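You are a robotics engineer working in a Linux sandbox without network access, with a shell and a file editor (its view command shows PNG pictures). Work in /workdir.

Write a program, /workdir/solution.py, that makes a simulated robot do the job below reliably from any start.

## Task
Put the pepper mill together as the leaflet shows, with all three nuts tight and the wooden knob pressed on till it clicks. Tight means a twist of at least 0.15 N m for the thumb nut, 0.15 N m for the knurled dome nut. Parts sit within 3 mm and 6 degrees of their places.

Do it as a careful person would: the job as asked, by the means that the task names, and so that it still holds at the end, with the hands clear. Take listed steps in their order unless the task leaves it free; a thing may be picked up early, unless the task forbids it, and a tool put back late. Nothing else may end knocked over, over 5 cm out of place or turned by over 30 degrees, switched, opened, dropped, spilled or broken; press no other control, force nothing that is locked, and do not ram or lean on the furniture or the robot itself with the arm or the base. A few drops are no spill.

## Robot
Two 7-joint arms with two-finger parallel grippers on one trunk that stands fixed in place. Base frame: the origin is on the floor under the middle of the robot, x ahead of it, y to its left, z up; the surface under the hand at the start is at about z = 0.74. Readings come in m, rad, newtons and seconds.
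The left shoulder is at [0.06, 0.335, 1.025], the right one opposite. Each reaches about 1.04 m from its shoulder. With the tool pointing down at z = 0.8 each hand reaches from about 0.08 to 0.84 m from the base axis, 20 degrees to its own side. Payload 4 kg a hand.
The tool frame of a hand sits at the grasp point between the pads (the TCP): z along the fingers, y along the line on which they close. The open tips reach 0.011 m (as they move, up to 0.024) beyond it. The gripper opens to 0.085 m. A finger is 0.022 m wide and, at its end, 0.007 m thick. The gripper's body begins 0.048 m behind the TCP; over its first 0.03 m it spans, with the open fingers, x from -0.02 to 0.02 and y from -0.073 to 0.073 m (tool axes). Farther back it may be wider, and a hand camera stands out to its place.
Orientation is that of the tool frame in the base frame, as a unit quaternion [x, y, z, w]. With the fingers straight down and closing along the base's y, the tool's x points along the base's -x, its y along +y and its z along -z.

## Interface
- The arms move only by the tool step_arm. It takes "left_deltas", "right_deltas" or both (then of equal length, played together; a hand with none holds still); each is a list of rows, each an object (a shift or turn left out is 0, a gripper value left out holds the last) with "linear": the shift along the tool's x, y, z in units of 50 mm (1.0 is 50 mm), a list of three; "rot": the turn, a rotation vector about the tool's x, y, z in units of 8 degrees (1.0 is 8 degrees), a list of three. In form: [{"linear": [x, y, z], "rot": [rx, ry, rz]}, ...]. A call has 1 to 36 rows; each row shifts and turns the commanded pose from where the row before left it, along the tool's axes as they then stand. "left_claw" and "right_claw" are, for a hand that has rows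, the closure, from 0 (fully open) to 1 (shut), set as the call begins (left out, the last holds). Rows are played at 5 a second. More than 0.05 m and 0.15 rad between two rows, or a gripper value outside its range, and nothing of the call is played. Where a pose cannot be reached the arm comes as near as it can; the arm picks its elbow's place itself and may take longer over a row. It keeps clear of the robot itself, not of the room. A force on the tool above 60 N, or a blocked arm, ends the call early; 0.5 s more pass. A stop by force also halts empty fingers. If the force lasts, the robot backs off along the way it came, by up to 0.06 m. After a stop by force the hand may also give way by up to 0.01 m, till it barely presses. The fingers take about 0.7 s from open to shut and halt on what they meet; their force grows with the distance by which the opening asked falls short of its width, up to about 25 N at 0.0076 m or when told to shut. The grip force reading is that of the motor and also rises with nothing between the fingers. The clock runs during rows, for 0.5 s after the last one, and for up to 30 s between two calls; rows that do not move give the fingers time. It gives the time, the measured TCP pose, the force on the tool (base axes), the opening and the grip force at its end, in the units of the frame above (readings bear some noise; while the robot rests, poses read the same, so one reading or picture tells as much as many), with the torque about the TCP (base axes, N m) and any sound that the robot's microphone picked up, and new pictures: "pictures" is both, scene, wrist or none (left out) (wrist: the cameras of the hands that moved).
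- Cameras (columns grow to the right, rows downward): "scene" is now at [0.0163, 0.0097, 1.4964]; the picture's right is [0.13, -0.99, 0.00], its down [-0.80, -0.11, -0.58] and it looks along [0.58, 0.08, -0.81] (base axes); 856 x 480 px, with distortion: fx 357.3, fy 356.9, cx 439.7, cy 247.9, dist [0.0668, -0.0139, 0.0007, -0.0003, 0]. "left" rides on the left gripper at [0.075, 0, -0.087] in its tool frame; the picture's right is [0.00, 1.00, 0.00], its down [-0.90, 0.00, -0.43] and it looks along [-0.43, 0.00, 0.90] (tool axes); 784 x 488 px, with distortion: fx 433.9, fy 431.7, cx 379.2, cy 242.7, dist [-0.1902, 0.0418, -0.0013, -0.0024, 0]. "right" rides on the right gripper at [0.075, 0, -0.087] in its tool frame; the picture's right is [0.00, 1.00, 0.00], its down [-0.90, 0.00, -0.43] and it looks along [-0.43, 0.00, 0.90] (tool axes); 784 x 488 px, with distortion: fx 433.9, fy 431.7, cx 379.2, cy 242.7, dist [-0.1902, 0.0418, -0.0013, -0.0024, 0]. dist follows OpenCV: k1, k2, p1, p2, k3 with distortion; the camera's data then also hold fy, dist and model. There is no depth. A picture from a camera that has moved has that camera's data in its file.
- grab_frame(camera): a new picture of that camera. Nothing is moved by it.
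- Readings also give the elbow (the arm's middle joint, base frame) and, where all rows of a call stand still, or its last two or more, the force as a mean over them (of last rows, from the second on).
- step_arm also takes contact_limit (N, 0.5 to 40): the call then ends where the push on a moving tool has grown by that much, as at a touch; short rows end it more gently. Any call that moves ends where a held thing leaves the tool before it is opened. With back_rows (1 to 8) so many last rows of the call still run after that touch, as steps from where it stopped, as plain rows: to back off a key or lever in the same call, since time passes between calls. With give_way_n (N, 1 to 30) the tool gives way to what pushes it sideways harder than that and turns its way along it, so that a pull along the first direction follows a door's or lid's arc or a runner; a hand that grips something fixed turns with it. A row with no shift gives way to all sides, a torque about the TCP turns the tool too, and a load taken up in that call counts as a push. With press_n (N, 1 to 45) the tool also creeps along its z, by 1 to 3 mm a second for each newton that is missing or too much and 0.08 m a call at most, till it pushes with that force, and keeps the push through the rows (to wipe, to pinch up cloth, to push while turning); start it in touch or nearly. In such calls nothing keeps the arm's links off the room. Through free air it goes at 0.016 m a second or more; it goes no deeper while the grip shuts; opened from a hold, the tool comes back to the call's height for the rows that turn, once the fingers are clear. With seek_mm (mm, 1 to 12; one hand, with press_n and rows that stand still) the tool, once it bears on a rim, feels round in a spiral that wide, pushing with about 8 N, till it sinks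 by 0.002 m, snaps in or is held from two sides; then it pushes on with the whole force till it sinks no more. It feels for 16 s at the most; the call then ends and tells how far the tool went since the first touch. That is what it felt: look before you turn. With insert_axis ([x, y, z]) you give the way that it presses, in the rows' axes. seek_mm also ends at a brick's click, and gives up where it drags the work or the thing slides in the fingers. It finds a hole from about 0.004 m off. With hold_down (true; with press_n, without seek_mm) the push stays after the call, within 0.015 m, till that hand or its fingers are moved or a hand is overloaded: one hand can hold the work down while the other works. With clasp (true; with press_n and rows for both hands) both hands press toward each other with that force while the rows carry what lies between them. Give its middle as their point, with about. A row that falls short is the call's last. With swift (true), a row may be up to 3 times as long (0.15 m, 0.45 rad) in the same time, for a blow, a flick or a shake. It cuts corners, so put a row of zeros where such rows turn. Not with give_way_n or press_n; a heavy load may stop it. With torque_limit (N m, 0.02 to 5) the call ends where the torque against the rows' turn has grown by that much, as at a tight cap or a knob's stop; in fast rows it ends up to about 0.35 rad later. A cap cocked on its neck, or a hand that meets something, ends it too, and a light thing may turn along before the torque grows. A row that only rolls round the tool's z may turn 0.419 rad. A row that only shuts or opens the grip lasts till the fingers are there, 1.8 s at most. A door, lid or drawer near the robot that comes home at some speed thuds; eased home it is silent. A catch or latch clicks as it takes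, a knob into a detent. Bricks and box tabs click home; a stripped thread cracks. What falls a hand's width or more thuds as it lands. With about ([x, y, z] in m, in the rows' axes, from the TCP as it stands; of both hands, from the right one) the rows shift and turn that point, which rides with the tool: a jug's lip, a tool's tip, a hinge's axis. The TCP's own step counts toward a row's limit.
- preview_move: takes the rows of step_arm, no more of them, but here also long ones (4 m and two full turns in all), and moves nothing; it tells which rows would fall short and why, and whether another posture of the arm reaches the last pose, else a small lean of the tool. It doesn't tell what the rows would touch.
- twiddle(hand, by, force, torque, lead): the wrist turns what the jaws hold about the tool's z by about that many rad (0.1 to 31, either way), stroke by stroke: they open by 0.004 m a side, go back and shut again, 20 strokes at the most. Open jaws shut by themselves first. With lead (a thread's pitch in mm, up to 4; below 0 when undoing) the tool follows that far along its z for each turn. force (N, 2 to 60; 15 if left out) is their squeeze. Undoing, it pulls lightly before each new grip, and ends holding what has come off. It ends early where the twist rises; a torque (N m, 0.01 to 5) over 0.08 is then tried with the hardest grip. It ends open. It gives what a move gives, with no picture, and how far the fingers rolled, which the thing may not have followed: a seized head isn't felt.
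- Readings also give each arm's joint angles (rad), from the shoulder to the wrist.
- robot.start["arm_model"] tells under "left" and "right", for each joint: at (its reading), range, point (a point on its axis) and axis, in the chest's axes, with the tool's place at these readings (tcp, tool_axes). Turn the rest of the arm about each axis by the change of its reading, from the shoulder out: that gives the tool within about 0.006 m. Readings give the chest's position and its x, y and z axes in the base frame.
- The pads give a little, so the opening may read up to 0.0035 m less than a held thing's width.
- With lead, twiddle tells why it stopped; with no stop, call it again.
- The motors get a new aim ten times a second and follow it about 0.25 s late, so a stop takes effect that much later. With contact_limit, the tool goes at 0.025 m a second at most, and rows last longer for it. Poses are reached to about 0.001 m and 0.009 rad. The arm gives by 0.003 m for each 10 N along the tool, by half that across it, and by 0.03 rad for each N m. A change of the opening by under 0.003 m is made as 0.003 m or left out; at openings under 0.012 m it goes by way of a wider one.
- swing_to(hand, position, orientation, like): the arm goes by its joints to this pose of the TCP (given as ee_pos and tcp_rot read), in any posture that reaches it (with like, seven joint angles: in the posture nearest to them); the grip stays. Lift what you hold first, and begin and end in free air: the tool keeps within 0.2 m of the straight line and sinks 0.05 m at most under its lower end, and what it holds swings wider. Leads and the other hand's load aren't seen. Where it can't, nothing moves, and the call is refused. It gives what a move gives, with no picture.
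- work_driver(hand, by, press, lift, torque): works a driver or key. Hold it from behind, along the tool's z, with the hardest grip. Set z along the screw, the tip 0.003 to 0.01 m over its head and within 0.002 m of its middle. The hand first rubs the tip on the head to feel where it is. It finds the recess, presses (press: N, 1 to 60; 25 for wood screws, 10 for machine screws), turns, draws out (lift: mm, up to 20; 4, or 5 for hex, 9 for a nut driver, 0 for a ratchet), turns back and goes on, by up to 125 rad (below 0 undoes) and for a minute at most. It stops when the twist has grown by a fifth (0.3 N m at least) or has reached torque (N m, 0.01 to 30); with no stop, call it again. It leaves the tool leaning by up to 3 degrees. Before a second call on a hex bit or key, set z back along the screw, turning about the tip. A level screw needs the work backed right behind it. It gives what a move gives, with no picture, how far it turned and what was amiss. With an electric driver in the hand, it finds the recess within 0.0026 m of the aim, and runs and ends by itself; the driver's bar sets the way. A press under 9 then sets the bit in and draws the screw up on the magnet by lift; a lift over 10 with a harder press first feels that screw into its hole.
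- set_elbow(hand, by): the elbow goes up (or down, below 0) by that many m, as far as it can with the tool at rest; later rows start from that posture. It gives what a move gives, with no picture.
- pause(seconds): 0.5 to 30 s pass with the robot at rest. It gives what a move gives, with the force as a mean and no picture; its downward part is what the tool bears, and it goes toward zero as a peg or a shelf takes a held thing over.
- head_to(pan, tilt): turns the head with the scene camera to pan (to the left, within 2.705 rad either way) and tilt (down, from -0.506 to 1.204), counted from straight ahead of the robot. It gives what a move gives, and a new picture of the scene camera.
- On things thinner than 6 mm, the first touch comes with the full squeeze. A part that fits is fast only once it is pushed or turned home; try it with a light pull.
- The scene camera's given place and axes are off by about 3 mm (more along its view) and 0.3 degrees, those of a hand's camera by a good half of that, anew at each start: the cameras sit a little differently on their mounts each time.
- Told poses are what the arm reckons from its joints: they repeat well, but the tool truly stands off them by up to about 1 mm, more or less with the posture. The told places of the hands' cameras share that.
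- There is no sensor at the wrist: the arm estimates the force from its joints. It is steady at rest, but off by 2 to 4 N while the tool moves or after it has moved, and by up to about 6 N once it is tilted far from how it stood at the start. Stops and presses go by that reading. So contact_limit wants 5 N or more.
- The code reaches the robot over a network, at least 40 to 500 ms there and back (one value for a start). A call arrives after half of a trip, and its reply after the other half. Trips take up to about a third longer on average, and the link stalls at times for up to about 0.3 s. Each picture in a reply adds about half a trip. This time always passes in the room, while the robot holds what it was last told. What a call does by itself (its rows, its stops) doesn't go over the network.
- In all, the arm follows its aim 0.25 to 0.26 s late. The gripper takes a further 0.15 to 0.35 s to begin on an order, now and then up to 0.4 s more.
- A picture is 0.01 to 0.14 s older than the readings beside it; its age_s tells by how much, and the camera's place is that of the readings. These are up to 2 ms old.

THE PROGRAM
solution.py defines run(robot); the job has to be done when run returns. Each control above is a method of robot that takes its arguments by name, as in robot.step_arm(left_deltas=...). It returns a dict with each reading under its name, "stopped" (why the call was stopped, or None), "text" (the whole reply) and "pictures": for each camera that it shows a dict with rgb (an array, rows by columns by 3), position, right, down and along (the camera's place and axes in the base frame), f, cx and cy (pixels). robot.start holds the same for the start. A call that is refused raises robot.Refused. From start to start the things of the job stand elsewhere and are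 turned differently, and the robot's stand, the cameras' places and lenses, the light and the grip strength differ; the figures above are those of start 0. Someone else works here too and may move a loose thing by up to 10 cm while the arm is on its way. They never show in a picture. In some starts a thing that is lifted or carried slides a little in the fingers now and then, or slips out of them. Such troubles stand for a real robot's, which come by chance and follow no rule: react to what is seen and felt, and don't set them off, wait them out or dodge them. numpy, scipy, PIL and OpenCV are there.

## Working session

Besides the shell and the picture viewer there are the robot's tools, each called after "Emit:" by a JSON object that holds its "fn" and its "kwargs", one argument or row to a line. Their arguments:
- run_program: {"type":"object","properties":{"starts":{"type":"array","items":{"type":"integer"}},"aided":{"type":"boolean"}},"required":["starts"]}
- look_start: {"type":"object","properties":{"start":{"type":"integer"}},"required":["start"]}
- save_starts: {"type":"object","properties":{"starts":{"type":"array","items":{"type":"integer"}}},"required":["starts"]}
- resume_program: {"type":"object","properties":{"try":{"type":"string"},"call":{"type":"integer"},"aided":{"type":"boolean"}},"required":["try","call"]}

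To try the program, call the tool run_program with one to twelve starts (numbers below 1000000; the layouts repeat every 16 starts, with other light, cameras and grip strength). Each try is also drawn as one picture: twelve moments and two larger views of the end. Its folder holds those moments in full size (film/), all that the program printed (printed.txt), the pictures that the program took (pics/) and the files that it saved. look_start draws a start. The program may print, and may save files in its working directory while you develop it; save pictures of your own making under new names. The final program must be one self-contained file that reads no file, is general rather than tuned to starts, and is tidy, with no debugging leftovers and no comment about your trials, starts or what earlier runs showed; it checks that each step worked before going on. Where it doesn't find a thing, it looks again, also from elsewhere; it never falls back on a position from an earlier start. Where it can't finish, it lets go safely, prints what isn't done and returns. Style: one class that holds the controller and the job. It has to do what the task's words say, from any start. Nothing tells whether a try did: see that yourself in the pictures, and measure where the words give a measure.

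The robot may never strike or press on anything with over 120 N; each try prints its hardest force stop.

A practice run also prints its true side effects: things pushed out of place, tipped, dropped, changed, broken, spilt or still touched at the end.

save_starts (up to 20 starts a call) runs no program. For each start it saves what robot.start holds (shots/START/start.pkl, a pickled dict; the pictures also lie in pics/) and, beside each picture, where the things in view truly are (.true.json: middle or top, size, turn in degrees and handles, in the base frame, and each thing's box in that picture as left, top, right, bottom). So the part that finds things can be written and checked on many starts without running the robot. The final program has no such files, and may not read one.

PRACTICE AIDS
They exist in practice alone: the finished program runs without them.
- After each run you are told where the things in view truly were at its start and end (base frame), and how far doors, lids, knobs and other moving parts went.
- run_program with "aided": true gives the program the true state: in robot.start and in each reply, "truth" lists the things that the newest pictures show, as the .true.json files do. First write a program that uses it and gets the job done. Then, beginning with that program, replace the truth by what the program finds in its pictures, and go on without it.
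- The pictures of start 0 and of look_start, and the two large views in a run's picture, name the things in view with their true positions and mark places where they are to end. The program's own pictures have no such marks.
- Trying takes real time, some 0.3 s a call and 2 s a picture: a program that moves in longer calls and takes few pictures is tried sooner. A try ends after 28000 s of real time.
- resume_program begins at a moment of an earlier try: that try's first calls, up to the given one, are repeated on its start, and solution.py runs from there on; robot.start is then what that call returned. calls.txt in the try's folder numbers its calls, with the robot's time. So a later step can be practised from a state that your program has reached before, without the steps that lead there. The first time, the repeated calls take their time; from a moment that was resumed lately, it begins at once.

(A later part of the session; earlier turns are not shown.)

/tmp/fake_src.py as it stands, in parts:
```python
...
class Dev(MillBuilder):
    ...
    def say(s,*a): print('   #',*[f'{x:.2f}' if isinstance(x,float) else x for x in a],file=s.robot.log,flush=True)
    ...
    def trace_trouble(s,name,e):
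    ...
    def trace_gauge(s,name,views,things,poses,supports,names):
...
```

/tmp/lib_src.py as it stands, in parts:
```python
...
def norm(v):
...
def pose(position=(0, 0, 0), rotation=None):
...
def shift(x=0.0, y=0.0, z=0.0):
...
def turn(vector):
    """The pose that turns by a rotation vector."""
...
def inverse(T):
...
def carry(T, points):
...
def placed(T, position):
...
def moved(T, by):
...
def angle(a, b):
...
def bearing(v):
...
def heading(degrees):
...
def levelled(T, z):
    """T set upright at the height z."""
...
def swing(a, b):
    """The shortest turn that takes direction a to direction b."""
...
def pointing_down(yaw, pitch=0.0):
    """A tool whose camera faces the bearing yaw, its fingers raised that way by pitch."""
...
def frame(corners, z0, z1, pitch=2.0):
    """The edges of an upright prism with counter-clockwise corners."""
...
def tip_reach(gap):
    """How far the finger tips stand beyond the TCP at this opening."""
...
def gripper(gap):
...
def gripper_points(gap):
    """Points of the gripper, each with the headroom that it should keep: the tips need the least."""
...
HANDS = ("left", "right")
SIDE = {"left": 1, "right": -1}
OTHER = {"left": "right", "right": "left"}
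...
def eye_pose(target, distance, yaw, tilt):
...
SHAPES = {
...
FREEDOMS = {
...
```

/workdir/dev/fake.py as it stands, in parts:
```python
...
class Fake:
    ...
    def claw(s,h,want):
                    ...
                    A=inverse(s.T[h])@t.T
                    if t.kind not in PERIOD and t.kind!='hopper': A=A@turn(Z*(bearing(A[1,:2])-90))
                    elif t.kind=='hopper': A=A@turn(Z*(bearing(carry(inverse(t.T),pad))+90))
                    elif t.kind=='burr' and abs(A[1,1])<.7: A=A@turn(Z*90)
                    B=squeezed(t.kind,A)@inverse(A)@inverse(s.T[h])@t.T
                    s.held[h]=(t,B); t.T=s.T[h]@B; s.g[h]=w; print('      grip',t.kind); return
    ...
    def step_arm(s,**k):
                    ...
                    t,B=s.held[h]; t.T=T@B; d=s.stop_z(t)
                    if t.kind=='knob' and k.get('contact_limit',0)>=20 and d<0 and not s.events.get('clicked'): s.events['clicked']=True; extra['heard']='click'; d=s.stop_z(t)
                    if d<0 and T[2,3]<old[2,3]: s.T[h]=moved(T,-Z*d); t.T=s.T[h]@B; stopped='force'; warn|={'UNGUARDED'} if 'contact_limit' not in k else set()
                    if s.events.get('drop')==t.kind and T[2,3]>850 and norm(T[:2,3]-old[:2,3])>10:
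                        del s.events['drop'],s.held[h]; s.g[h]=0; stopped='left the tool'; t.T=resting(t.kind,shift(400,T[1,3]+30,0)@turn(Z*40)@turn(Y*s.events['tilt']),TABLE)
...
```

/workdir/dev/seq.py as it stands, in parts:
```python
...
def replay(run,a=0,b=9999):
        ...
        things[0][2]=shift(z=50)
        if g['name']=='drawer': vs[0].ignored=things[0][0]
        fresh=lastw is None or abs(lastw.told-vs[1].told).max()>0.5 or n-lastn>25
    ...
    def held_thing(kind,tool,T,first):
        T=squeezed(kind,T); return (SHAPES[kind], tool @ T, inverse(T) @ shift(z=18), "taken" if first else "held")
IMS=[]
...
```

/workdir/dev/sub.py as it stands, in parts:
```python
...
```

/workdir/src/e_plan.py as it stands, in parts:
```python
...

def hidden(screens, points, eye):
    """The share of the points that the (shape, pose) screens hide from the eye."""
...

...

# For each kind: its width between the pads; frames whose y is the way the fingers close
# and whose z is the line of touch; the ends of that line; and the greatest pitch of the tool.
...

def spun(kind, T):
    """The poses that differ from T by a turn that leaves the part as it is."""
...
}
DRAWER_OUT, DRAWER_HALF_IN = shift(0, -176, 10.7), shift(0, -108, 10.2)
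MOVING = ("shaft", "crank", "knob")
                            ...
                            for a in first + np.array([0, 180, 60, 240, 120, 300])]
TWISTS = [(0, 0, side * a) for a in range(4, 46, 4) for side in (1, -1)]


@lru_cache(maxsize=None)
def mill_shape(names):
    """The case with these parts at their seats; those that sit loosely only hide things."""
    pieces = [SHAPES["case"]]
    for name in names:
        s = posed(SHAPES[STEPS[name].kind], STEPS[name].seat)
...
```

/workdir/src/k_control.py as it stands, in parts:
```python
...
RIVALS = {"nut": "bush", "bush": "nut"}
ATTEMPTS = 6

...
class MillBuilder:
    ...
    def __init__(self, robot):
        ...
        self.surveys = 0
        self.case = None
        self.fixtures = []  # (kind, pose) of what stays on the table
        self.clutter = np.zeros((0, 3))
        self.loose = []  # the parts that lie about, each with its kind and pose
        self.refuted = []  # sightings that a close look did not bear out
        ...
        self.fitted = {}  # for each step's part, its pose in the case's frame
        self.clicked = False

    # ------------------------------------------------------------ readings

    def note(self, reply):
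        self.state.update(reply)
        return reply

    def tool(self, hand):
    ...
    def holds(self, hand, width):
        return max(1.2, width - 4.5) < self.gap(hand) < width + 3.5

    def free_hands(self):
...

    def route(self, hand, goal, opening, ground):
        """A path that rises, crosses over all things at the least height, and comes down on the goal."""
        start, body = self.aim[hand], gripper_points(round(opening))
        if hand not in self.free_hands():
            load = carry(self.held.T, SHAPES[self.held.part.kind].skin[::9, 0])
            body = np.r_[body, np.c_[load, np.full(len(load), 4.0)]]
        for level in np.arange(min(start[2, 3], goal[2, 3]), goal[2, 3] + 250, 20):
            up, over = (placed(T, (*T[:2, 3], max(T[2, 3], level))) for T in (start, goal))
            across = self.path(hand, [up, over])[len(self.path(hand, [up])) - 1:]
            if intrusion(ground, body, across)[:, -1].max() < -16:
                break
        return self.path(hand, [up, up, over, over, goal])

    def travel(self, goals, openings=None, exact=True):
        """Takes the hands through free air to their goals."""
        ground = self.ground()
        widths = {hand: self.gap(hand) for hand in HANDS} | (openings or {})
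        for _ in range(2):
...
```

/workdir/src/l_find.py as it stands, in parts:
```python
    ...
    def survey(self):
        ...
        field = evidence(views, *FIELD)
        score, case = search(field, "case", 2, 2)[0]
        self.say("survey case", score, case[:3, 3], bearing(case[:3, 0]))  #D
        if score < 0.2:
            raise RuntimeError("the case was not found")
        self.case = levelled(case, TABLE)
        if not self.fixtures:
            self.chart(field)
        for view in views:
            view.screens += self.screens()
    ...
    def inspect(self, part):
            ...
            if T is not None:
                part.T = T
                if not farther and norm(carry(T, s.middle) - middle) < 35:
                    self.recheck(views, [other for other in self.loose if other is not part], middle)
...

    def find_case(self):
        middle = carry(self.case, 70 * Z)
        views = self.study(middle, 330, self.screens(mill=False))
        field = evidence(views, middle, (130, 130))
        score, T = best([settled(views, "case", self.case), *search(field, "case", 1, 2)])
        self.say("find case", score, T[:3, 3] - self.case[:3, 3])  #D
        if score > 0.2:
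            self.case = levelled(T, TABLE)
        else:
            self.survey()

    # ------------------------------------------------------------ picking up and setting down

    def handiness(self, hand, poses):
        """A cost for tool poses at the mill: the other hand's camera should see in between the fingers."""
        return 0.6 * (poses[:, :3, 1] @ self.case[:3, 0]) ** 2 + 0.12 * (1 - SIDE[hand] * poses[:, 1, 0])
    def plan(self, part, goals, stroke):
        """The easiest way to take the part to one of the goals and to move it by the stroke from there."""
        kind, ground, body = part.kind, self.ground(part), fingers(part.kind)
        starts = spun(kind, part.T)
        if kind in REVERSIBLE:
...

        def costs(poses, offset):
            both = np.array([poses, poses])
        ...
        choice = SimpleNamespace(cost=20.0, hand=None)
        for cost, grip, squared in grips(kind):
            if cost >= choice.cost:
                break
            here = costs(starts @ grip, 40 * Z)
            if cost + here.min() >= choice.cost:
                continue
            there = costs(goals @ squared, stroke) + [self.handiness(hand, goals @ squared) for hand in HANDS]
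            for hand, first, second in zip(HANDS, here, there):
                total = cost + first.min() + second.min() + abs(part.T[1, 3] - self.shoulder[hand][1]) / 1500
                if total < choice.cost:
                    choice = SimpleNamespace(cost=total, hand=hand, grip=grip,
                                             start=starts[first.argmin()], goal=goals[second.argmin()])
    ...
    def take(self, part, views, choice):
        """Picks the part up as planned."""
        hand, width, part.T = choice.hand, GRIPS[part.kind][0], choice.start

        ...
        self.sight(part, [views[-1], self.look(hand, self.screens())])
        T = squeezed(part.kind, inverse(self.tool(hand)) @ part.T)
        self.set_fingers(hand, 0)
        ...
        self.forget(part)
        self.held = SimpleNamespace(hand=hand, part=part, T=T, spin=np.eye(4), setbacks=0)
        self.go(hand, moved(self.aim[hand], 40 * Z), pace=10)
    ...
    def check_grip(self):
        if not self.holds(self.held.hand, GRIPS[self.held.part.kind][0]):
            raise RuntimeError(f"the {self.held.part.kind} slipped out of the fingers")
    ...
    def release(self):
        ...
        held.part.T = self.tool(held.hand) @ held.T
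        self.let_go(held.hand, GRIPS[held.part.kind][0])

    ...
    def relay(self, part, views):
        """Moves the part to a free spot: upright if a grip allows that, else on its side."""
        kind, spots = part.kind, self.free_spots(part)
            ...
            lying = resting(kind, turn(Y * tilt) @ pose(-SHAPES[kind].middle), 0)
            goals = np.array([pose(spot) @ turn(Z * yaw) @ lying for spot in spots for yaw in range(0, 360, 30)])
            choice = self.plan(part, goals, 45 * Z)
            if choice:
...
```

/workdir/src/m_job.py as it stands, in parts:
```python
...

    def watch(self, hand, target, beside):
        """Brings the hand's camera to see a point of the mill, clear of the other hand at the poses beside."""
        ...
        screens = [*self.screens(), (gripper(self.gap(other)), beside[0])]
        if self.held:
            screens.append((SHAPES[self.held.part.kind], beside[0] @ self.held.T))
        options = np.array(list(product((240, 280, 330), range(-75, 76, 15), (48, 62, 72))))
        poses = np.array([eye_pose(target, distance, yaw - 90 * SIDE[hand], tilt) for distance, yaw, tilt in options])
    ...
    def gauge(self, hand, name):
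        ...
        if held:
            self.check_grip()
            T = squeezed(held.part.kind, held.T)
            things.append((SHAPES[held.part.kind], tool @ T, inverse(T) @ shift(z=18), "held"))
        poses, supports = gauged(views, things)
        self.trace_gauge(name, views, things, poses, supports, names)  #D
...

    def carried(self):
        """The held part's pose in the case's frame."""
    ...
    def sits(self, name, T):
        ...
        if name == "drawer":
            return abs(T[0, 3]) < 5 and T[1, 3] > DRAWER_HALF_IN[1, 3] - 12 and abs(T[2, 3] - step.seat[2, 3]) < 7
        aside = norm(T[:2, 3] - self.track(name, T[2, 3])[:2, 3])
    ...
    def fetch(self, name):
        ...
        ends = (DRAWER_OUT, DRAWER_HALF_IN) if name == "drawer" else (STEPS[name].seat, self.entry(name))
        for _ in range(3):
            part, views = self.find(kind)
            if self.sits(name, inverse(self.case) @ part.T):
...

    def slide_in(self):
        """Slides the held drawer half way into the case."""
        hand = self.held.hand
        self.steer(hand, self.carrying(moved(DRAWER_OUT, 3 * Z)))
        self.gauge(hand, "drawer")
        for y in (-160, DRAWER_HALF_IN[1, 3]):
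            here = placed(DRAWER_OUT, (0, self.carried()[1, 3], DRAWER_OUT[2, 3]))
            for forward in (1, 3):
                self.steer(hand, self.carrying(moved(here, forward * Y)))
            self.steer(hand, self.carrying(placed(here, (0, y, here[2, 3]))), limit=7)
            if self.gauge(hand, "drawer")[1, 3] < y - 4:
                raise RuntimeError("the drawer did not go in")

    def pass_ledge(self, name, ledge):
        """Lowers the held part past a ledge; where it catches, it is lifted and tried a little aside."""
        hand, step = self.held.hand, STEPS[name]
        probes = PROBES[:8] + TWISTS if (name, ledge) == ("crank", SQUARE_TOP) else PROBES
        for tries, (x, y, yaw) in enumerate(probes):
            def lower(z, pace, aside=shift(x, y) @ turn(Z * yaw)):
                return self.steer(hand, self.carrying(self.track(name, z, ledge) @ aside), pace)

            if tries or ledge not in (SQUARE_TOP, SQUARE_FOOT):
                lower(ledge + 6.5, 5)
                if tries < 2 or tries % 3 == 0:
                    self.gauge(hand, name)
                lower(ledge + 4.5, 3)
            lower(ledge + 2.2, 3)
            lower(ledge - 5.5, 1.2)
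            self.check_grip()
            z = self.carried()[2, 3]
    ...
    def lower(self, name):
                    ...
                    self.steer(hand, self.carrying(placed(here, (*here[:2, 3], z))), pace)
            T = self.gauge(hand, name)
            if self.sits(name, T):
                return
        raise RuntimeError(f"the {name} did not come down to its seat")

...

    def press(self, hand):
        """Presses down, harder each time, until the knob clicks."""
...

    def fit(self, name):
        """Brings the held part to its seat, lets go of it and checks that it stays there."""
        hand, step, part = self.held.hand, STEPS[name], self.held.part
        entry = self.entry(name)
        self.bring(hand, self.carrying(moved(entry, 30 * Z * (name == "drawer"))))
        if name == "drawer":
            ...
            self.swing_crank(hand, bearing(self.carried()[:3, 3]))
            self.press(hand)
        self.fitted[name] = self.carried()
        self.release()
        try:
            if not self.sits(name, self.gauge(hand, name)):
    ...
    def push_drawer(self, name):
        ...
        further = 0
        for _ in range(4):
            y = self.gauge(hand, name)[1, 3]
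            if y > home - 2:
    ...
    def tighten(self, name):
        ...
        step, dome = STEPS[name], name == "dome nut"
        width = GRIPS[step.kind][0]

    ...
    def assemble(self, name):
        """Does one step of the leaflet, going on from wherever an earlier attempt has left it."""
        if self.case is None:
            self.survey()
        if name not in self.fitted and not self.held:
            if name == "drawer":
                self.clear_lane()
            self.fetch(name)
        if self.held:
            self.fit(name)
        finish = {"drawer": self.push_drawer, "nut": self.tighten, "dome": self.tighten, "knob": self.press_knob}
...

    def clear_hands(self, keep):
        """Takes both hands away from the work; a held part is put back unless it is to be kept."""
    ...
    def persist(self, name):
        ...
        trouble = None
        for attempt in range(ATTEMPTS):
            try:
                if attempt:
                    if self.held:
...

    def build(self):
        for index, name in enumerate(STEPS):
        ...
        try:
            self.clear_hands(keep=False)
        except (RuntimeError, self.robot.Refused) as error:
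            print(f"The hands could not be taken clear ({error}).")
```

```bash
cd /workdir; cp -r src /tmp/src_012; cat > /tmp/e.py <<'EOF'
from sub import sub
# ---- e_plan
s=open('/workdir/src/e_plan.py').read()
a=s.index('# For each kind: its width between the pads'); b=s.index('def spun(')
s=s[:a]+'''def pinch(width, low, high, pitch, *frames):
    """A way to hold a part: its width between the pads, the ends of the line of touch, the greatest pitch
    of the tool, and frames whose y is the way the fingers close and whose z is the line of touch."""
    return SimpleNamespace(width=width, low=low, high=high, pitch=pitch, frames=frames or [np.eye(4)])


PINCHES = {
    "drawer": [pinch(6.8, 19, 34, 15, shift(-24, 3.2), shift(24, 3.2))],
    "burr": [pinch(39.8, 17, 30, 150)],
    "shaft": [pinch(9.9, 64, 86, 150)],
    "cone": [pinch(17.6, 27, 42, 150)],
    "hopper": [pinch(4.6, 2, 18, 30, shift(0, -34.6, 23) @ turn(X * 20.5)),
               pinch(63.5, 3, 12.5, 105, shift(z=12.5) @ turn(X * 180))],
    "bridge": [pinch(23.9, 0, 7.8, 45)],
    "nut": [pinch(24.2, 4, 13.7, 150)],
    "bush": [pinch(22.8, 8.2, 16.6, 150)],
    "collar": [pinch(33.8, 0, 7.6, 60)],
    "crank": [pinch(22.0, 0, 7.8, 45, shift(4))],
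    "dome": [pinch(24.6, 1, 12, 150)],
    "knob": [pinch(30.0, 20, 30, 150)],
}
SPARE = 14.0
REVERSIBLE = ("burr", "bridge", "collar")

# The tilts at which a part may be set down, in order of choice, where it is not only upright.
PUT_DOWN = {"nut": (0, 90), "bush": (0, 90), "dome": (0, 90), "knob": (0, 77), "cone": (0, 96), "shaft": (90,),
            "hopper": (0, 75)}


def finger_places(way):
    """Poses of the finger tips on a line of touch, each with a cost."""
    touch = np.outer(np.linspace(way.low, way.high, 20), Z)
    for pitch in range(-way.pitch, way.pitch + 1, 15):
        R = pointing_down(0, pitch)
        offsets = [(across, 0, 0) for across in (0, -5, 5, -9, 9) if abs(across) <= abs(pitch) / 3]
        offsets += [(0, 0, deeper) for deeper in (3, 6) if abs(abs(pitch) - 90) < 20]
        for offset, height in product(offsets, np.arange(way.low - 4, way.high + 4.1, 1.5)):
            tips = placed(R, height * Z + carry(R, offset))
            x, _, z = carry(inverse(tips), touch).T
            covered = ((abs(x) < 9) & (z < -1.5) & (z > -34)).mean()
            if covered * (way.high - way.low) > 3.5 and z.min() > -30:
                yield 1.6 * (1 - covered) + abs(pitch) / 60 + abs(offset[0]) / 30 + abs(z.max() + 3) / 30, tips


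@lru_cache(maxsize=None)
def grips(kind):
    """Each grip's cost and pinch, and the tool's pose in the part's frame before and after the pads square it."""
    yaws = (0, 180) if kind in ("drawer", "crank", "hopper") else (0,)
    rolls = (0, -5, 5, -10, 10) if kind in ("drawer", "crank", "bridge") else (0,)
    found = []
    for way in PINCHES[kind]:
        for (cost, tips), F, yaw, roll in product(finger_places(way), way.frames, yaws, rolls):
            G, back = F @ turn(Z * yaw) @ tips, shift(z=-tip_reach(way.width))
            found.append(SimpleNamespace(cost=cost + abs(roll) / 8, pinch=way, T=G @ turn(X * roll) @ back,
                                         squared=G @ back))
    return sorted(found, key=lambda grip: grip.cost)


def fingers(width):
    """The gripper's points as it stands open round a part, its tips as far out as when shut on it."""
    return gripper_points(width + SPARE) + (0, 0, tip_reach(width) - tip_reach(width + SPARE), 0)


def squeezed(way, T):
    """A part's pose in the tool's frame once the pads have centred and squared it."""
    F = T @ way.frames[0]
    touch = carry(F, carry(inverse(F), Z * (tip_reach(way.width) - 6)) * (1, 0, 1))
    return pose(touch * (1, 0, 1)) @ swing(F[:3, 1], Y * np.sign(F[1, 1])) @ pose(-touch) @ T


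'''+s[b:]
open('/workdir/src/e_plan.py','w').write(s)
sub('e_plan.py','''def hidden(screens''','''def arched(heights, runs):
    """The lowest profile over these heights that has one crest, and no slope steeper than two in one."""
    sloped = (heights - 2 * abs(runs[:, None] - runs)).max(1)
    return np.minimum(np.maximum.accumulate(sloped), np.maximum.accumulate(sloped[::-1])[::-1])


def hidden(screens''')
sub('e_plan.py','''DRAWER_OUT, DRAWER_HALF_IN = shift(0, -176, 10.7), shift(0, -108, 10.2)''','''DRAWER_OUT, DRAWER_HALF_IN = shift(0, -176, 10.2), shift(0, -108, 10.2)''')
sub('e_plan.py','''for side in (1, -1)]


@lru_cache(maxsize=None)
def mill_shape''','''for side in (1, -1)]

# Where to try again, as x and z, when the drawer catches.
DRAWER_PROBES = [(0, 0), (0, -1.5), (-2, -0.5), (2, -0.5), (0, 1.5)]


@lru_cache(maxsize=None)
def mill_shape''')

# ---- k_control
sub('k_control.py','ATTEMPTS = 6','ATTEMPTS = 8')
sub('k_control.py','''        self.case = None
        self.fixtures''','''        self.case = None
        self.case_lost = False
        self.watcher = None  # the watching camera's last pose, as told and as measured
        self.fixtures''')
sub('k_control.py','''        self.clicked = False
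''','''        self.clicked = False
        self.attempt = 0
''')
sub('k_control.py','''        self.state.update(reply)
''','''        self.state.update(reply)
        self.clicked |= any(sound in str(reply.get("heard")) for sound in ("click", "snap"))
''')
sub('k_control.py','''        return max(1.2, width - 4.5) < self.gap(hand) < width + 3.5
''','''        return max(1.2, width - 4.5) < self.gap(hand) < width + 3.5 and self.state[hand + "_gripper_force"] > 6
''')
s=open('/workdir/src/k_control.py').read()
a=s.index('    def route('); b=s.index('    def travel(')
s=s[:a]+'''    def route(self, hand, goal, opening, ground):
        """A path on the straight way to the goal that rises over all things; a load is carried low and slowly."""
        body, loaded = gripper_points(round(opening)), hand not in self.free_hands()
        pace = 32 if loaded else 48
        way = np.array([self.aim[hand], *self.path(hand, [goal], 0.85 * pace)])
        heights = way[:, 2, 3].copy()
        if loaded:
            s = SHAPES[self.held.part.kind]
            load = carry(self.held.T, s.skin[::9, 0])
            body = np.r_[body, np.c_[load, np.full(len(load), 3 + s.middle[2] / 2)]]
            heights[1:-1] = heights.min()
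        needs = way[:, 2, 3] + intrusion(ground, body, way)[:, -1] + 16
        runs = np.linalg.norm(way[:, :2, 3] - way[0, :2, 3], axis=1)
        way[:, 2, 3] = arched(np.maximum(heights, needs), runs)
        return self.path(hand, [way[0], *way, way[-1], goal], pace)

'''+s[b:]
open('/workdir/src/k_control.py','w').write(s)

# ---- l_find
sub('l_find.py','''        score, case = search(field, "case", 2, 2)[0]
        self.say("survey case", score, case[:3, 3], bearing(case[:3, 0]))  #D
        if score < 0.2:
            raise RuntimeError("the case was not found")
        self.case = levelled(case, TABLE)
        if not self.fixtures:
            self.chart(field)
''','''        if self.case is None:
            score, case = search(field, "case", 2, 2)[0]
            self.say("survey case", score, case[:3, 3], bearing(case[:3, 0]))  #D
            if score < 0.2:
                raise RuntimeError("the case was not found")
            self.case = levelled(case, TABLE)
            self.chart(field)
''')
sub('l_find.py','''        if self.held:
            wanted.remove(self.held.part.kind)
''','')
sub('l_find.py','''                part.T = T
                if not farther''','''                part.T = max(T, resting(part.kind, T, TABLE), key=lambda P: P[2, 3])
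                if not farther''')
s=open('/workdir/src/l_find.py').read()
a=s.index('    def find_case('); b=s.index('    # ------------------------------------------------------------ picking up')
s=s[:a]+'''    def find_case(self):
        """Looks for the case round where it stood, if need be again from farther off."""
        middle, mill = carry(self.case, 70 * Z), mill_shape(tuple(self.fitted))
        for distance in (330, 400):
            views = self.study(middle, distance + 10 * self.attempt, self.screens(mill=False))
            starts = [self.case, *(T for _, T in search(evidence(views, middle, (150, 150)), "case", 2, 2))]
            fits = [refine(views, mill, T, (5, 5, 2, 0.05, 0.05, 8), WIDE) for T in starts]
            score, T = best((support(views, mill, T), T) for T in fits)
            self.say("find case", score, T[:3, 3] - self.case[:3, 3])  #D
            if score > 0.33:
                self.case, self.case_lost = levelled(T, TABLE), False
                return
        raise RuntimeError("the case was not found")

'''+s[b:]
open('/workdir/src/l_find.py','w').write(s)
sub('l_find.py','''        kind, ground, body = part.kind, self.ground(part), fingers(part.kind)
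''','''        kind, ground = part.kind, self.ground(part)
''')
sub('l_find.py','def costs(poses, offset):','def costs(poses, offset, body):')
sub('l_find.py','''        for cost, grip, squared in grips(kind):
            if cost >= choice.cost:
                break
            here = costs(starts @ grip, 40 * Z)
            if cost + here.min() >= choice.cost:
                continue
            there = costs(goals @ squared, stroke) + [self.handiness(hand, goals @ squared) for hand in HANDS]
            for hand, first, second in zip(HANDS, here, there):
                total = cost + first.min()''','''        for grip in grips(kind):
            if grip.cost >= choice.cost:
                break
            body, ends = fingers(grip.pinch.width), goals @ grip.squared
            here = costs(starts @ grip.T, 40 * Z, body)
            if grip.cost + here.min() >= choice.cost:
                continue
            there = costs(ends, stroke, body) + [self.handiness(hand, ends) for hand in HANDS]
            for hand, first, second in zip(HANDS, here, there):
                total = grip.cost + first.min()''')
sub('l_find.py','hand=hand, grip=grip,','hand=hand, grip=grip.T, pinch=grip.pinch,')
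sub('l_find.py','hand, width, part.T = choice.hand, GRIPS[part.kind][0], choice.start','hand, width, part.T = choice.hand, choice.pinch.width, choice.start')
sub('l_find.py','T = squeezed(part.kind, inverse','T = squeezed(choice.pinch, inverse')
sub('l_find.py','part=part, T=T, spin','part=part, pinch=choice.pinch, T=T, spin')
sub('l_find.py','self.holds(self.held.hand, GRIPS[self.held.part.kind][0])','self.holds(self.held.hand, self.held.pinch.width)')
sub('l_find.py','self.let_go(held.hand, GRIPS[held.part.kind][0])','self.let_go(held.hand, held.pinch.width)')
sub('l_find.py','''            goals = np.array([pose(spot) @ turn(Z * yaw) @ lying for spot in spots for yaw in range(0, 360, 30)])
''','''            yaws = range(90, 271, 30) if tilt else range(0, 360, 30)
            goals = np.array([pose(spot) @ turn(Z * yaw) @ lying for spot in spots for yaw in yaws])
''')
sub('l_find.py','upright if a grip allows that, else on its side.','upright if a grip allows that, else on its side with its top this way.')

# ---- m_job
s=open('/workdir/src/m_job.py').read()
a=s.index('    def watch('); b=s.index('    def carried(')
s=s[:a]+'''    def watch(self, hand, spot, beside):
        """Brings the hand's camera to see a spot of the mill, clear of the other hand at the poses beside.

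        It looks past the posts and slantwise to the other hand's fingers, from elsewhere at each attempt.
        """
        gap, target = self.gap(OTHER[hand]), carry(self.case, (*spot[:2], np.clip(spot[2] + 40, 0, 135)))
        ground = self.ground(extra=[carry(T, gripper_points(round(gap + SPARE))[:, :3]) for T in beside])
        screens = [*self.screens(mill=False), (gripper(gap), beside[0])]
        probes = carry(self.case, spot + grid((8, 8, 4), 4))
        options = np.array(list(product((240, 280, 330), range(-80, 81, 10), (48, 62, 72))))
        yaws = options[:, 1] - 90 * SIDE[hand]
        poses = np.array([eye_pose(target, distance, yaw, tilt) for (distance, _, tilt), yaw in zip(options, yaws)])
        sights = np.array([heading(yaw) for yaw in yaws])
        costs = self.effort(hand, poses) + abs(options - (240, 0, 62)) @ (1 / 100, 1 / 400, 1 / 40)
        costs += 100 * (intrusion(ground, gripper_points(OPEN), poses)[:, -1] > 0)
        costs += 6 * np.maximum(0, 0.5 - abs(sights @ self.case[:3, 1]))
        costs += 3 * abs(abs(sights @ beside[0][:3, 1]) - (0.65, 0.45, 0.8)[self.attempt % 3])
        costs += [4 * hidden(screens, probes, carry(T, CAMERA)) for T in poses]
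        self.say("watch", hand, options[costs.argmin()], costs.min(), abs(sights[costs.argmin()] @ np.c_[self.case[:3, 1], beside[0][:3, 1]]))  #D
        self.travel({hand: poses[costs.argmin()]}, {hand: OPEN}, exact=False)
        self.watcher = None

    def gauge(self, hand, name):
        """Measures with both cameras where the case stands and how the step's part sits, held or fitted.

        Returns the part's pose in the case's frame.
        """
        own, watcher = (self.look(each, self.screens(mill=False)) for each in (hand, OTHER[hand]))
        case, tool, held = levelled(self.case, TABLE), self.tool(hand), self.held
        fresh = self.watcher is None or not np.allclose(self.watcher[0], watcher.told, atol=0.5)
        if not fresh:
            watcher.T = self.watcher[1] @ inverse(self.watcher[0]) @ watcher.told
        guides = ("crank", "shaft") if held and SHAFT_TIP in STEPS[name].ledges else ("crank",)
        names = [other for other in self.fitted if other in guides or other == name]
        if "shaft" in guides:
            self.fitted["shaft"] = in_bearing(self.fitted["shaft"])
        things = [(mill_shape(tuple(other for other in self.fitted if other not in names)), case, shift(z=50), "case")]
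        for other in names:
            things.append((SHAPES[STEPS[other].kind], case @ self.fitted[other], shift(y=50 * (other == "drawer")),
                           other if other in FREEDOMS else "resting"))
        if held:
            self.check_grip()
            T = squeezed(held.pinch, held.T)
            things.append((SHAPES[held.part.kind], tool @ T, inverse(T) @ shift(z=18), "taken" if fresh else "held"))
            own.ignored = things[0][0] if name == "drawer" else None
        poses, supports = gauged(own, watcher, things, fresh)
        self.trace_gauge(name, [own, watcher], things, poses, supports, names)  #D
        self.case_lost = supports[0] < 0.3
        if self.case_lost:
            raise RuntimeError("the case is no longer where it was")
        if supports[-1 if held else 1 + names.index(name)] < 0.22:
            raise RuntimeError(f"the {name} is not where it should be")
        self.case, self.watcher = poses[0], (watcher.told, watcher.T)
        self.fitted.update({other: inverse(self.case) @ T for other, T in zip(names, poses[1:])})
        if held:
            held.T = inverse(tool) @ poses[-1]
            return self.carried()
        return self.fitted[name]

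'''+s[b:]
a=s.index('    def slide_in('); b=s.index('    def pass_ledge(')
s=s[:a]+'''    def slide_in(self):
        """Slides the held drawer half way in; where it shoves the case along, it is tried a little aside."""
        hand, probes, stops = self.held.hand, list(DRAWER_PROBES), [-174, -160, -144, DRAWER_HALF_IN[1, 3]]

        def slide(y, pace, rise=0):
            x, z = probes[0]
            self.steer(hand, self.carrying(shift(x, y, DRAWER_OUT[2, 3] + z + rise)), pace, 7)

        slide(DRAWER_OUT[1, 3], 5, 2)
        self.gauge(hand, "drawer")
        while len(stops) > 1:
            for y, pace in ((stops[0], 3), (stops[0] + 1.5, 2), (stops[1], 3)):
                slide(y, pace)
            y = self.gauge(hand, "drawer")[1, 3]
            if y > stops[1] - 2.5 or y > DRAWER_HALF_IN[1, 3] - 8:
                stops.pop(0)
                continue
            probes.pop(0)
            if not probes:
                raise RuntimeError("the drawer did not go in")
            stops[0] = y - 6

'''+s[b:]
a=s.index('    def press(self'); b=s.index('    def fit(')
s=s[:a]+'''    def press(self, hand, depth):
        """Presses the knob down by the depth, harder each time, until it clicks."""
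        home, self.clicked = moved(self.tool(hand), -depth * Z), False
        for force in (14, 22, 30, 38):
            self.go(hand, moved(home, -Z * (1.5 + force / 3)), pace=0.8, contact_limit=force)
            self.say("press", force, (self.tool(hand) - home)[:3, 3], self.clicked)  #D
            if self.clicked:
                break

'''+s[b:]
a=s.index('    def clear_hands('); b=s.index('    def build(')
s=s[:a]+'''    def notice_loss(self):
        """Counts a part that has left the fingers among the loose ones again."""
        self.note(self.robot.pause(seconds=1))
        held = self.held
        if held and not self.holds(held.hand, held.pinch.width):
            held.part.T = resting(held.part.kind, self.tool(held.hand) @ held.T, TABLE)
            self.loose.append(held.part)
            self.held = None

    def clear_hands(self):
        """Puts back what is held and takes both hands away from the work."""
        if self.held:
            self.set_down(self.held.part.T)
        for hand in HANDS:
            if self.tool(hand)[2, 3] < TABLE + 230:
                if self.gap(hand) > 2 and self.state[hand + "_gripper_force"] > 6:
                    self.set_fingers(hand, self.gap(hand) + SPARE)
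                self.steer(hand, moved(self.aim[hand], 40 * way_out(self.aim[hand])), limit=15)
        self.park(*HANDS)

    def recover(self):
        """Gets ready for another attempt; a part that has failed thrice in one grip is taken anew."""
        self.notice_loss()
        if self.held:
            self.held.setbacks += 1
        if not self.held or self.held.setbacks >= 3:
            self.clear_hands()
        if self.case_lost:
            self.find_case()

    def persist(self, name):
        """Tries a step until it works or the attempts are used up; returns what went wrong last, or None."""
        trouble = None
        for self.attempt in range(ATTEMPTS):
            try:
                if trouble:
                    self.recover()
                self.assemble(name)
                return None
            except (RuntimeError, self.robot.Refused) as error:
                trouble = error
                self.trace_trouble(name, error)  #D
        return trouble

'''+s[b:]
open('/workdir/src/m_job.py','w').write(s)
sub('m_job.py','''            self.clear_hands(keep=False)
''','''            self.notice_loss()
            self.clear_hands()
''')
sub('m_job.py','''return abs(T[0, 3]) < 5 and T[1, 3] > DRAWER_HALF_IN[1, 3] - 12 and abs(T[2, 3] - step.seat[2, 3]) < 7''','''return abs(T[0, 3]) < 12 and DRAWER_OUT[1, 3] + 25 < T[1, 3] < 0 and angle(T[:3, 1], Y) < 16''')
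sub('m_job.py','''        for _ in range(3):
            part, views = self.find(kind)''','''        for _ in range(4):
            part, views = self.find(kind)''')
sub('m_job.py','''            T = self.gauge(hand, name)
            if self.sits(name, T):
                return
''','''            self.check_grip()
            if self.sits(name, self.carried()) or self.sits(name, self.gauge(hand, name)):
                return
''')
sub('m_job.py','''            self.press(hand)
        self.fitted[name] = self.carried()
        self.release()
''','''            self.press(hand, self.carried()[2, 3] - step.seat[2, 3])
        self.fitted[name] = self.carried()
        if self.fitted[name][2, 3] < step.seat[2, 3]:
            self.fitted[name][2, 3] = step.seat[2, 3]
        self.release()
''')
sub('m_job.py','width = GRIPS[step.kind][0]','width = PINCHES[step.kind][0].width')
sub('m_job.py','''        self.gauge(hand, name)
        for rise in (8, 2):
            self.steer(hand, over(rise))
        self.press(hand)
''','''        depth = self.gauge(hand, name)[2, 3] - STEPS[name].seat[2, 3]
        for rise in (8, 2):
            self.steer(hand, over(rise))
        self.press(hand, depth + 2)
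''')
EOF
dev/py /tmp/e.py; grep -n "GRIPS" src/*.py dev/*.py | cut -c1-140
```

```text
dev/fake.py:82:                l=carry(inverse(s.T[h])@t.T,SHAPES[t.kind].skin[:,0]); w=GRIPS[t.kind][0]
```

```bash
cd /workdir; cat > /tmp/e.py <<'EOF'
from sub import sub
s=open('/workdir/src/m_job.py').read()
a=s.index('    def slide_in('); b=s.index('    def pass_ledge(')
s=s[:a]+'''    def slide_in(self):
        """Slides the held drawer half way in; where it shoves the case along, it is tried a little aside."""
        hand, probes, stops = self.held.hand, list(DRAWER_PROBES), list(DRAWER_STOPS)

        def slide(y, pace, rise=0):
            x, z = probes[0]
            self.steer(hand, self.carrying(shift(x, y, DRAWER_OUT[2, 3] + z + rise)), pace, 7)

        slide(DRAWER_OUT[1, 3], 5, 2)
        y = self.gauge(hand, "drawer")[1, 3]
        while stops:
            for goal in (y, y + 1.5, stops[0]):
                slide(goal, 3)
            y = self.gauge(hand, "drawer")[1, 3]
            if y > stops[0] - 2.5:
                stops.pop(0)
            elif y > DRAWER_STOPS[1] - 2.5:
                return
            else:
                y -= 6
                probes.pop(0)
                if not probes:
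                    raise RuntimeError("the drawer did not go in")

'''+s[b:]
open('/workdir/src/m_job.py','w').write(s)
sub('e_plan.py','''# Where to try again, as x and z, when the drawer catches.
''','''# Where the drawer's way in is checked, as y, and where to try again, as x and z, when it catches.
DRAWER_STOPS = (-160, -144, -126, -108)
''')
sub('m_job.py','''        home, self.clicked = moved(self.tool(hand), -depth * Z), False
        for force in (14, 22, 30, 38):
            self.go(hand, moved(home, -Z * (1.5 + force / 3)), pace=0.8, contact_limit=force)
            self.say("press", force, (self.tool(hand) - home)[:3, 3], self.clicked)  #D
            if self.clicked:
                break
''','''        home = moved(self.tool(hand), -depth * Z)
        for force in (20, 28, 38):
            if not self.clicked:
                self.go(hand, moved(home, -Z * (1.5 + force / 3)), pace=0.8, contact_limit=force)
                self.say("press", force, (self.tool(hand) - home)[:3, 3], self.clicked)  #D
''')
sub('m_job.py','''        entry = self.entry(name)
        self.bring(''','''        entry, self.clicked = self.entry(name), False
        self.bring(''')
sub('m_job.py','''        for self.attempt in range(ATTEMPTS):
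            try:''','''        for attempt in range(ATTEMPTS):
            self.attempt = attempt
            try:''')
sub('m_job.py','''        self.fitted[name] = self.carried()
        if self.fitted[name][2, 3] < step.seat[2, 3]:
            self.fitted[name][2, 3] = step.seat[2, 3]
''','''        self.fitted[name] = self.carried()
        self.fitted[name][2, 3] = max(self.fitted[name][2, 3], step.seat[2, 3])
''')
s=open('/workdir/dev/fake.py').read()
s=s.replace("""l=carry(inverse(s.T[h])@t.T,SHAPES[t.kind].skin[:,0]); w=GRIPS[t.kind][0]""","""l=carry(inverse(s.T[h])@t.T,SHAPES[t.kind].skin[:,0]); pw=min(PINCHES[t.kind],key=lambda p:abs(p.width+SPARE-s.g[h])); w=pw.width""")
s=s.replace("if t.kind not in PERIOD and t.kind!='hopper': A=","if t.kind not in PERIOD and (t.kind!='hopper' or w>20): A=").replace("B=squeezed(t.kind,A)","B=squeezed(pw,A)").replace("extra['heard']='click'","extra['heard']='snap'")
s=s.replace("T[2,3]>850 and norm","T[2,3]>830 and norm")
open('/workdir/dev/fake.py','w').write(s)
s=open('/workdir/dev/seq.py').read()
s=s.replace("T=squeezed(kind,T);","T=squeezed(PINCHES[kind][0],T);").replace("if g['name']=='drawer': vs[0]","if g['held']=='drawer': vs[0]")
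open('/workdir/dev/seq.py','w').write(s)
EOF
dev/py /tmp/e.py; export OMP_NUM_THREADS=1 OPENBLAS_NUM_THREADS=1; (dev/py fake.py blind 0,1,2,3,4,5,6,7 > /tmp/f1.txt 2>&1 &  dev/py fake.py blind 8,9,10,11,12,13,14,15 > /tmp/f2.txt 2>&1; wait); cat /tmp/f1.txt /tmp/f2.txt | grep -E '===|!!|TROUBLE|Error|Not done|wall|line ' | grep -v '#' | cut -c1-260
```

```text
=== layout 0
wall 29 cpu 30 calls 326 done 13
=== layout 1
   !! 1 right reach roll play<travel<park<study<inspect<find {'right': [439.0, -320.0, 1108.0]} [('r', 0, [439.0, -320.0, 1108.0], 545, 86, 2)] 2 [('r', 1, [439.0, -320.0, 1108.0], 545, 86, 2)] -> {'right': ([353.0, -495.0, 1042.0], 253)}
   !! 11 HANDS NEAR play<travel<watch<fit<assemble<persist {'right': [350.0, -500.0, 1040.0]} [] 0 [] -> {'right': ([490.0, -199.0, 977.0], 260)}
   !! 12 HANDS NEAR play<steer<slide<slide_in<fit<assemble {'left': [404.0, -121.0, 822.0]} [] 0 [] -> {'left': ([404.0, -121.0, 794.0], 167)}
   !! 13 HANDS NEAR play<steer<slide<slide_in<fit<assemble {'left': [404.0, -121.0, 794.0]} [] 0 [] -> {'left': ([404.0, -121.0, 792.0], 167)}
   !! 14 HANDS NEAR play<steer<slide<slide_in<fit<assemble {'left': [404.0, -121.0, 792.0]} [] 0 [] -> {'left': ([406.0, -121.0, 792.0], 167)}
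   !! 15 HANDS NEAR play<steer<slide<slide_in<fit<assemble {'left': [406.0, -121.0, 792.0]} [] 0 [] -> {'left': ([419.0, -115.0, 792.0], 165)}
   !! 16 HANDS NEAR play<steer<slide<slide_in<fit<assemble {'left': [419.0, -115.0, 792.0]} [] 0 [] -> {'left': ([419.0, -115.0, 792.0], 165)}
   !! 17 HANDS NEAR play<steer<slide<slide_in<fit<assemble {'left': [419.0, -115.0, 792.0]} [] 0 [] -> {'left': ([420.0, -114.0, 792.0], 165)}
   !! 18 HANDS NEAR play<steer<slide<slide_in<fit<assemble {'left': [420.0, -114.0, 792.0]} [] 0 [] -> {'left': ([434.0, -108.0, 792.0], 164)}
   !! 19 HANDS NEAR play<steer<slide<slide_in<fit<assemble {'left': [434.0, -108.0, 792.0]} [] 0 [] -> {'left': ([434.0, -108.0, 792.0], 164)}
   !! 20 HANDS NEAR play<steer<slide<slide_in<fit<assemble {'left': [434.0, -108.0, 792.0]} [] 0 [] -> {'left': ([435.0, -108.0, 792.0], 164)}
   !! 21 HANDS NEAR play<steer<slide<slide_in<fit<assemble {'left': [435.0, -108.0, 792.0]} [] 0 [] -> {'left': ([450.0, -101.0, 792.0], 162)}
   !! 22 HANDS NEAR play<steer<slide<slide_in<fit<assemble {'left': [450.0, -101.0, 792.0]} [] 0 [] -> {'left': ([450.0, -101.0, 792.0], 162)}
   !! 23 HANDS NEAR play<steer<slide<slide_in<fit<assemble {'left': [450.0, -101.0, 792.0]} [] 0 [] -> {'left': ([451.0, -100.0, 792.0], 162)}
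   !! 24 HANDS NEAR play<steer<slide<slide_in<fit<assemble {'left': [451.0, -100.0, 792.0]} [] 0 [] -> {'left': ([467.0, -94.0, 792.0], 161)}
   !! 26 HANDS NEAR play<go<let_go<release<fit<assemble {'left': [467.0, -94.0, 792.0]} [] 0 [] -> {'left': ([467.0, -94.0, 832.0], 161)}
wall 16 cpu 46 calls 330 done 13
=== layout 2
wall 15 cpu 61 calls 326 done 13
=== layout 3
wall 17 cpu 78 calls 324 done 13
=== layout 4
   !! 42 UNGUARDED play<set_fingers<take<fetch<assemble<persist {'right': [438.0, 325.0, 788.0]} [] 0 [] -> {'right': ([438.0, 325.0, 788.0], 322)}
wall 21 cpu 99 calls 324 done 13
=== layout 5
wall 18 cpu 117 calls 338 done 13
=== layout 6
   !! 206 UNGUARDED play<set_fingers<take<fetch<assemble<persist {'right': [743.0, -192.0, 774.0]} [] 0 [] -> {'right': ([743.0, -192.0, 774.0], 157)}
wall 17 cpu 134 calls 326 done 13
=== layout 7
   !! 3 right reach roll play<travel<study<inspect<clear_lane<assemble {'right': [447.0, -310.0, 1084.0]} [('r', 0, [447.0, -310.0, 1084.0], 534, 82, 4)] 2 [('r', 1, [447.0, -310.0, 1084.0], 534, 82, 4)] -> {'right': ([403.0, -25.0, 840.0], 45)}
   !! 96 UNGUARDED play<travel<bring<fit<assemble<persist {'left': [687.0, 207.0, 836.0]} [] 0 [] -> {'left': ([610.0, 77.0, 952.0], 305)}
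96 TROUBLE cone burr force
wall 18 cpu 152 calls 344 done 13
=== layout 8
wall 25 cpu 26 calls 325 done 13
=== layout 9
   !! 1 right reach roll play<travel<park<study<inspect<find {'right': [498.0, -336.0, 1010.0]} [('r', 0, [498.0, -336.0, 1010.0], 526, 71, 359)] 2 [('r', 1, [498.0, -336.0, 1010.0], 526, 71, 359)] -> {'right': ([350.0, -500.0, 1040.0], 260)}
wall 16 cpu 42 calls 323 done 13
=== layout 10
wall 19 cpu 61 calls 327 done 13
=== layout 11
wall 20 cpu 81 calls 339 done 13
=== layout 12
   !! 309 UNGUARDED play<set_fingers<take<fetch<assemble<persist {'left': [442.0, -361.0, 773.0]} [] 0 [] -> {'left': ([442.0, -361.0, 774.0], 302)}
wall 21 cpu 101 calls 325 done 13
=== layout 13
wall 17 cpu 118 calls 324 done 13
=== layout 14
wall 16 cpu 134 calls 325 done 13
=== layout 15
   !! 104 UNGUARDED play<set_fingers<take<fetch<assemble<persist {'left': [849.0, 371.0, 790.0]} [] 0 [] -> {'left': ([849.0, 371.0, 790.0], 98)}
wall 16 cpu 150 calls 325 done 13
```

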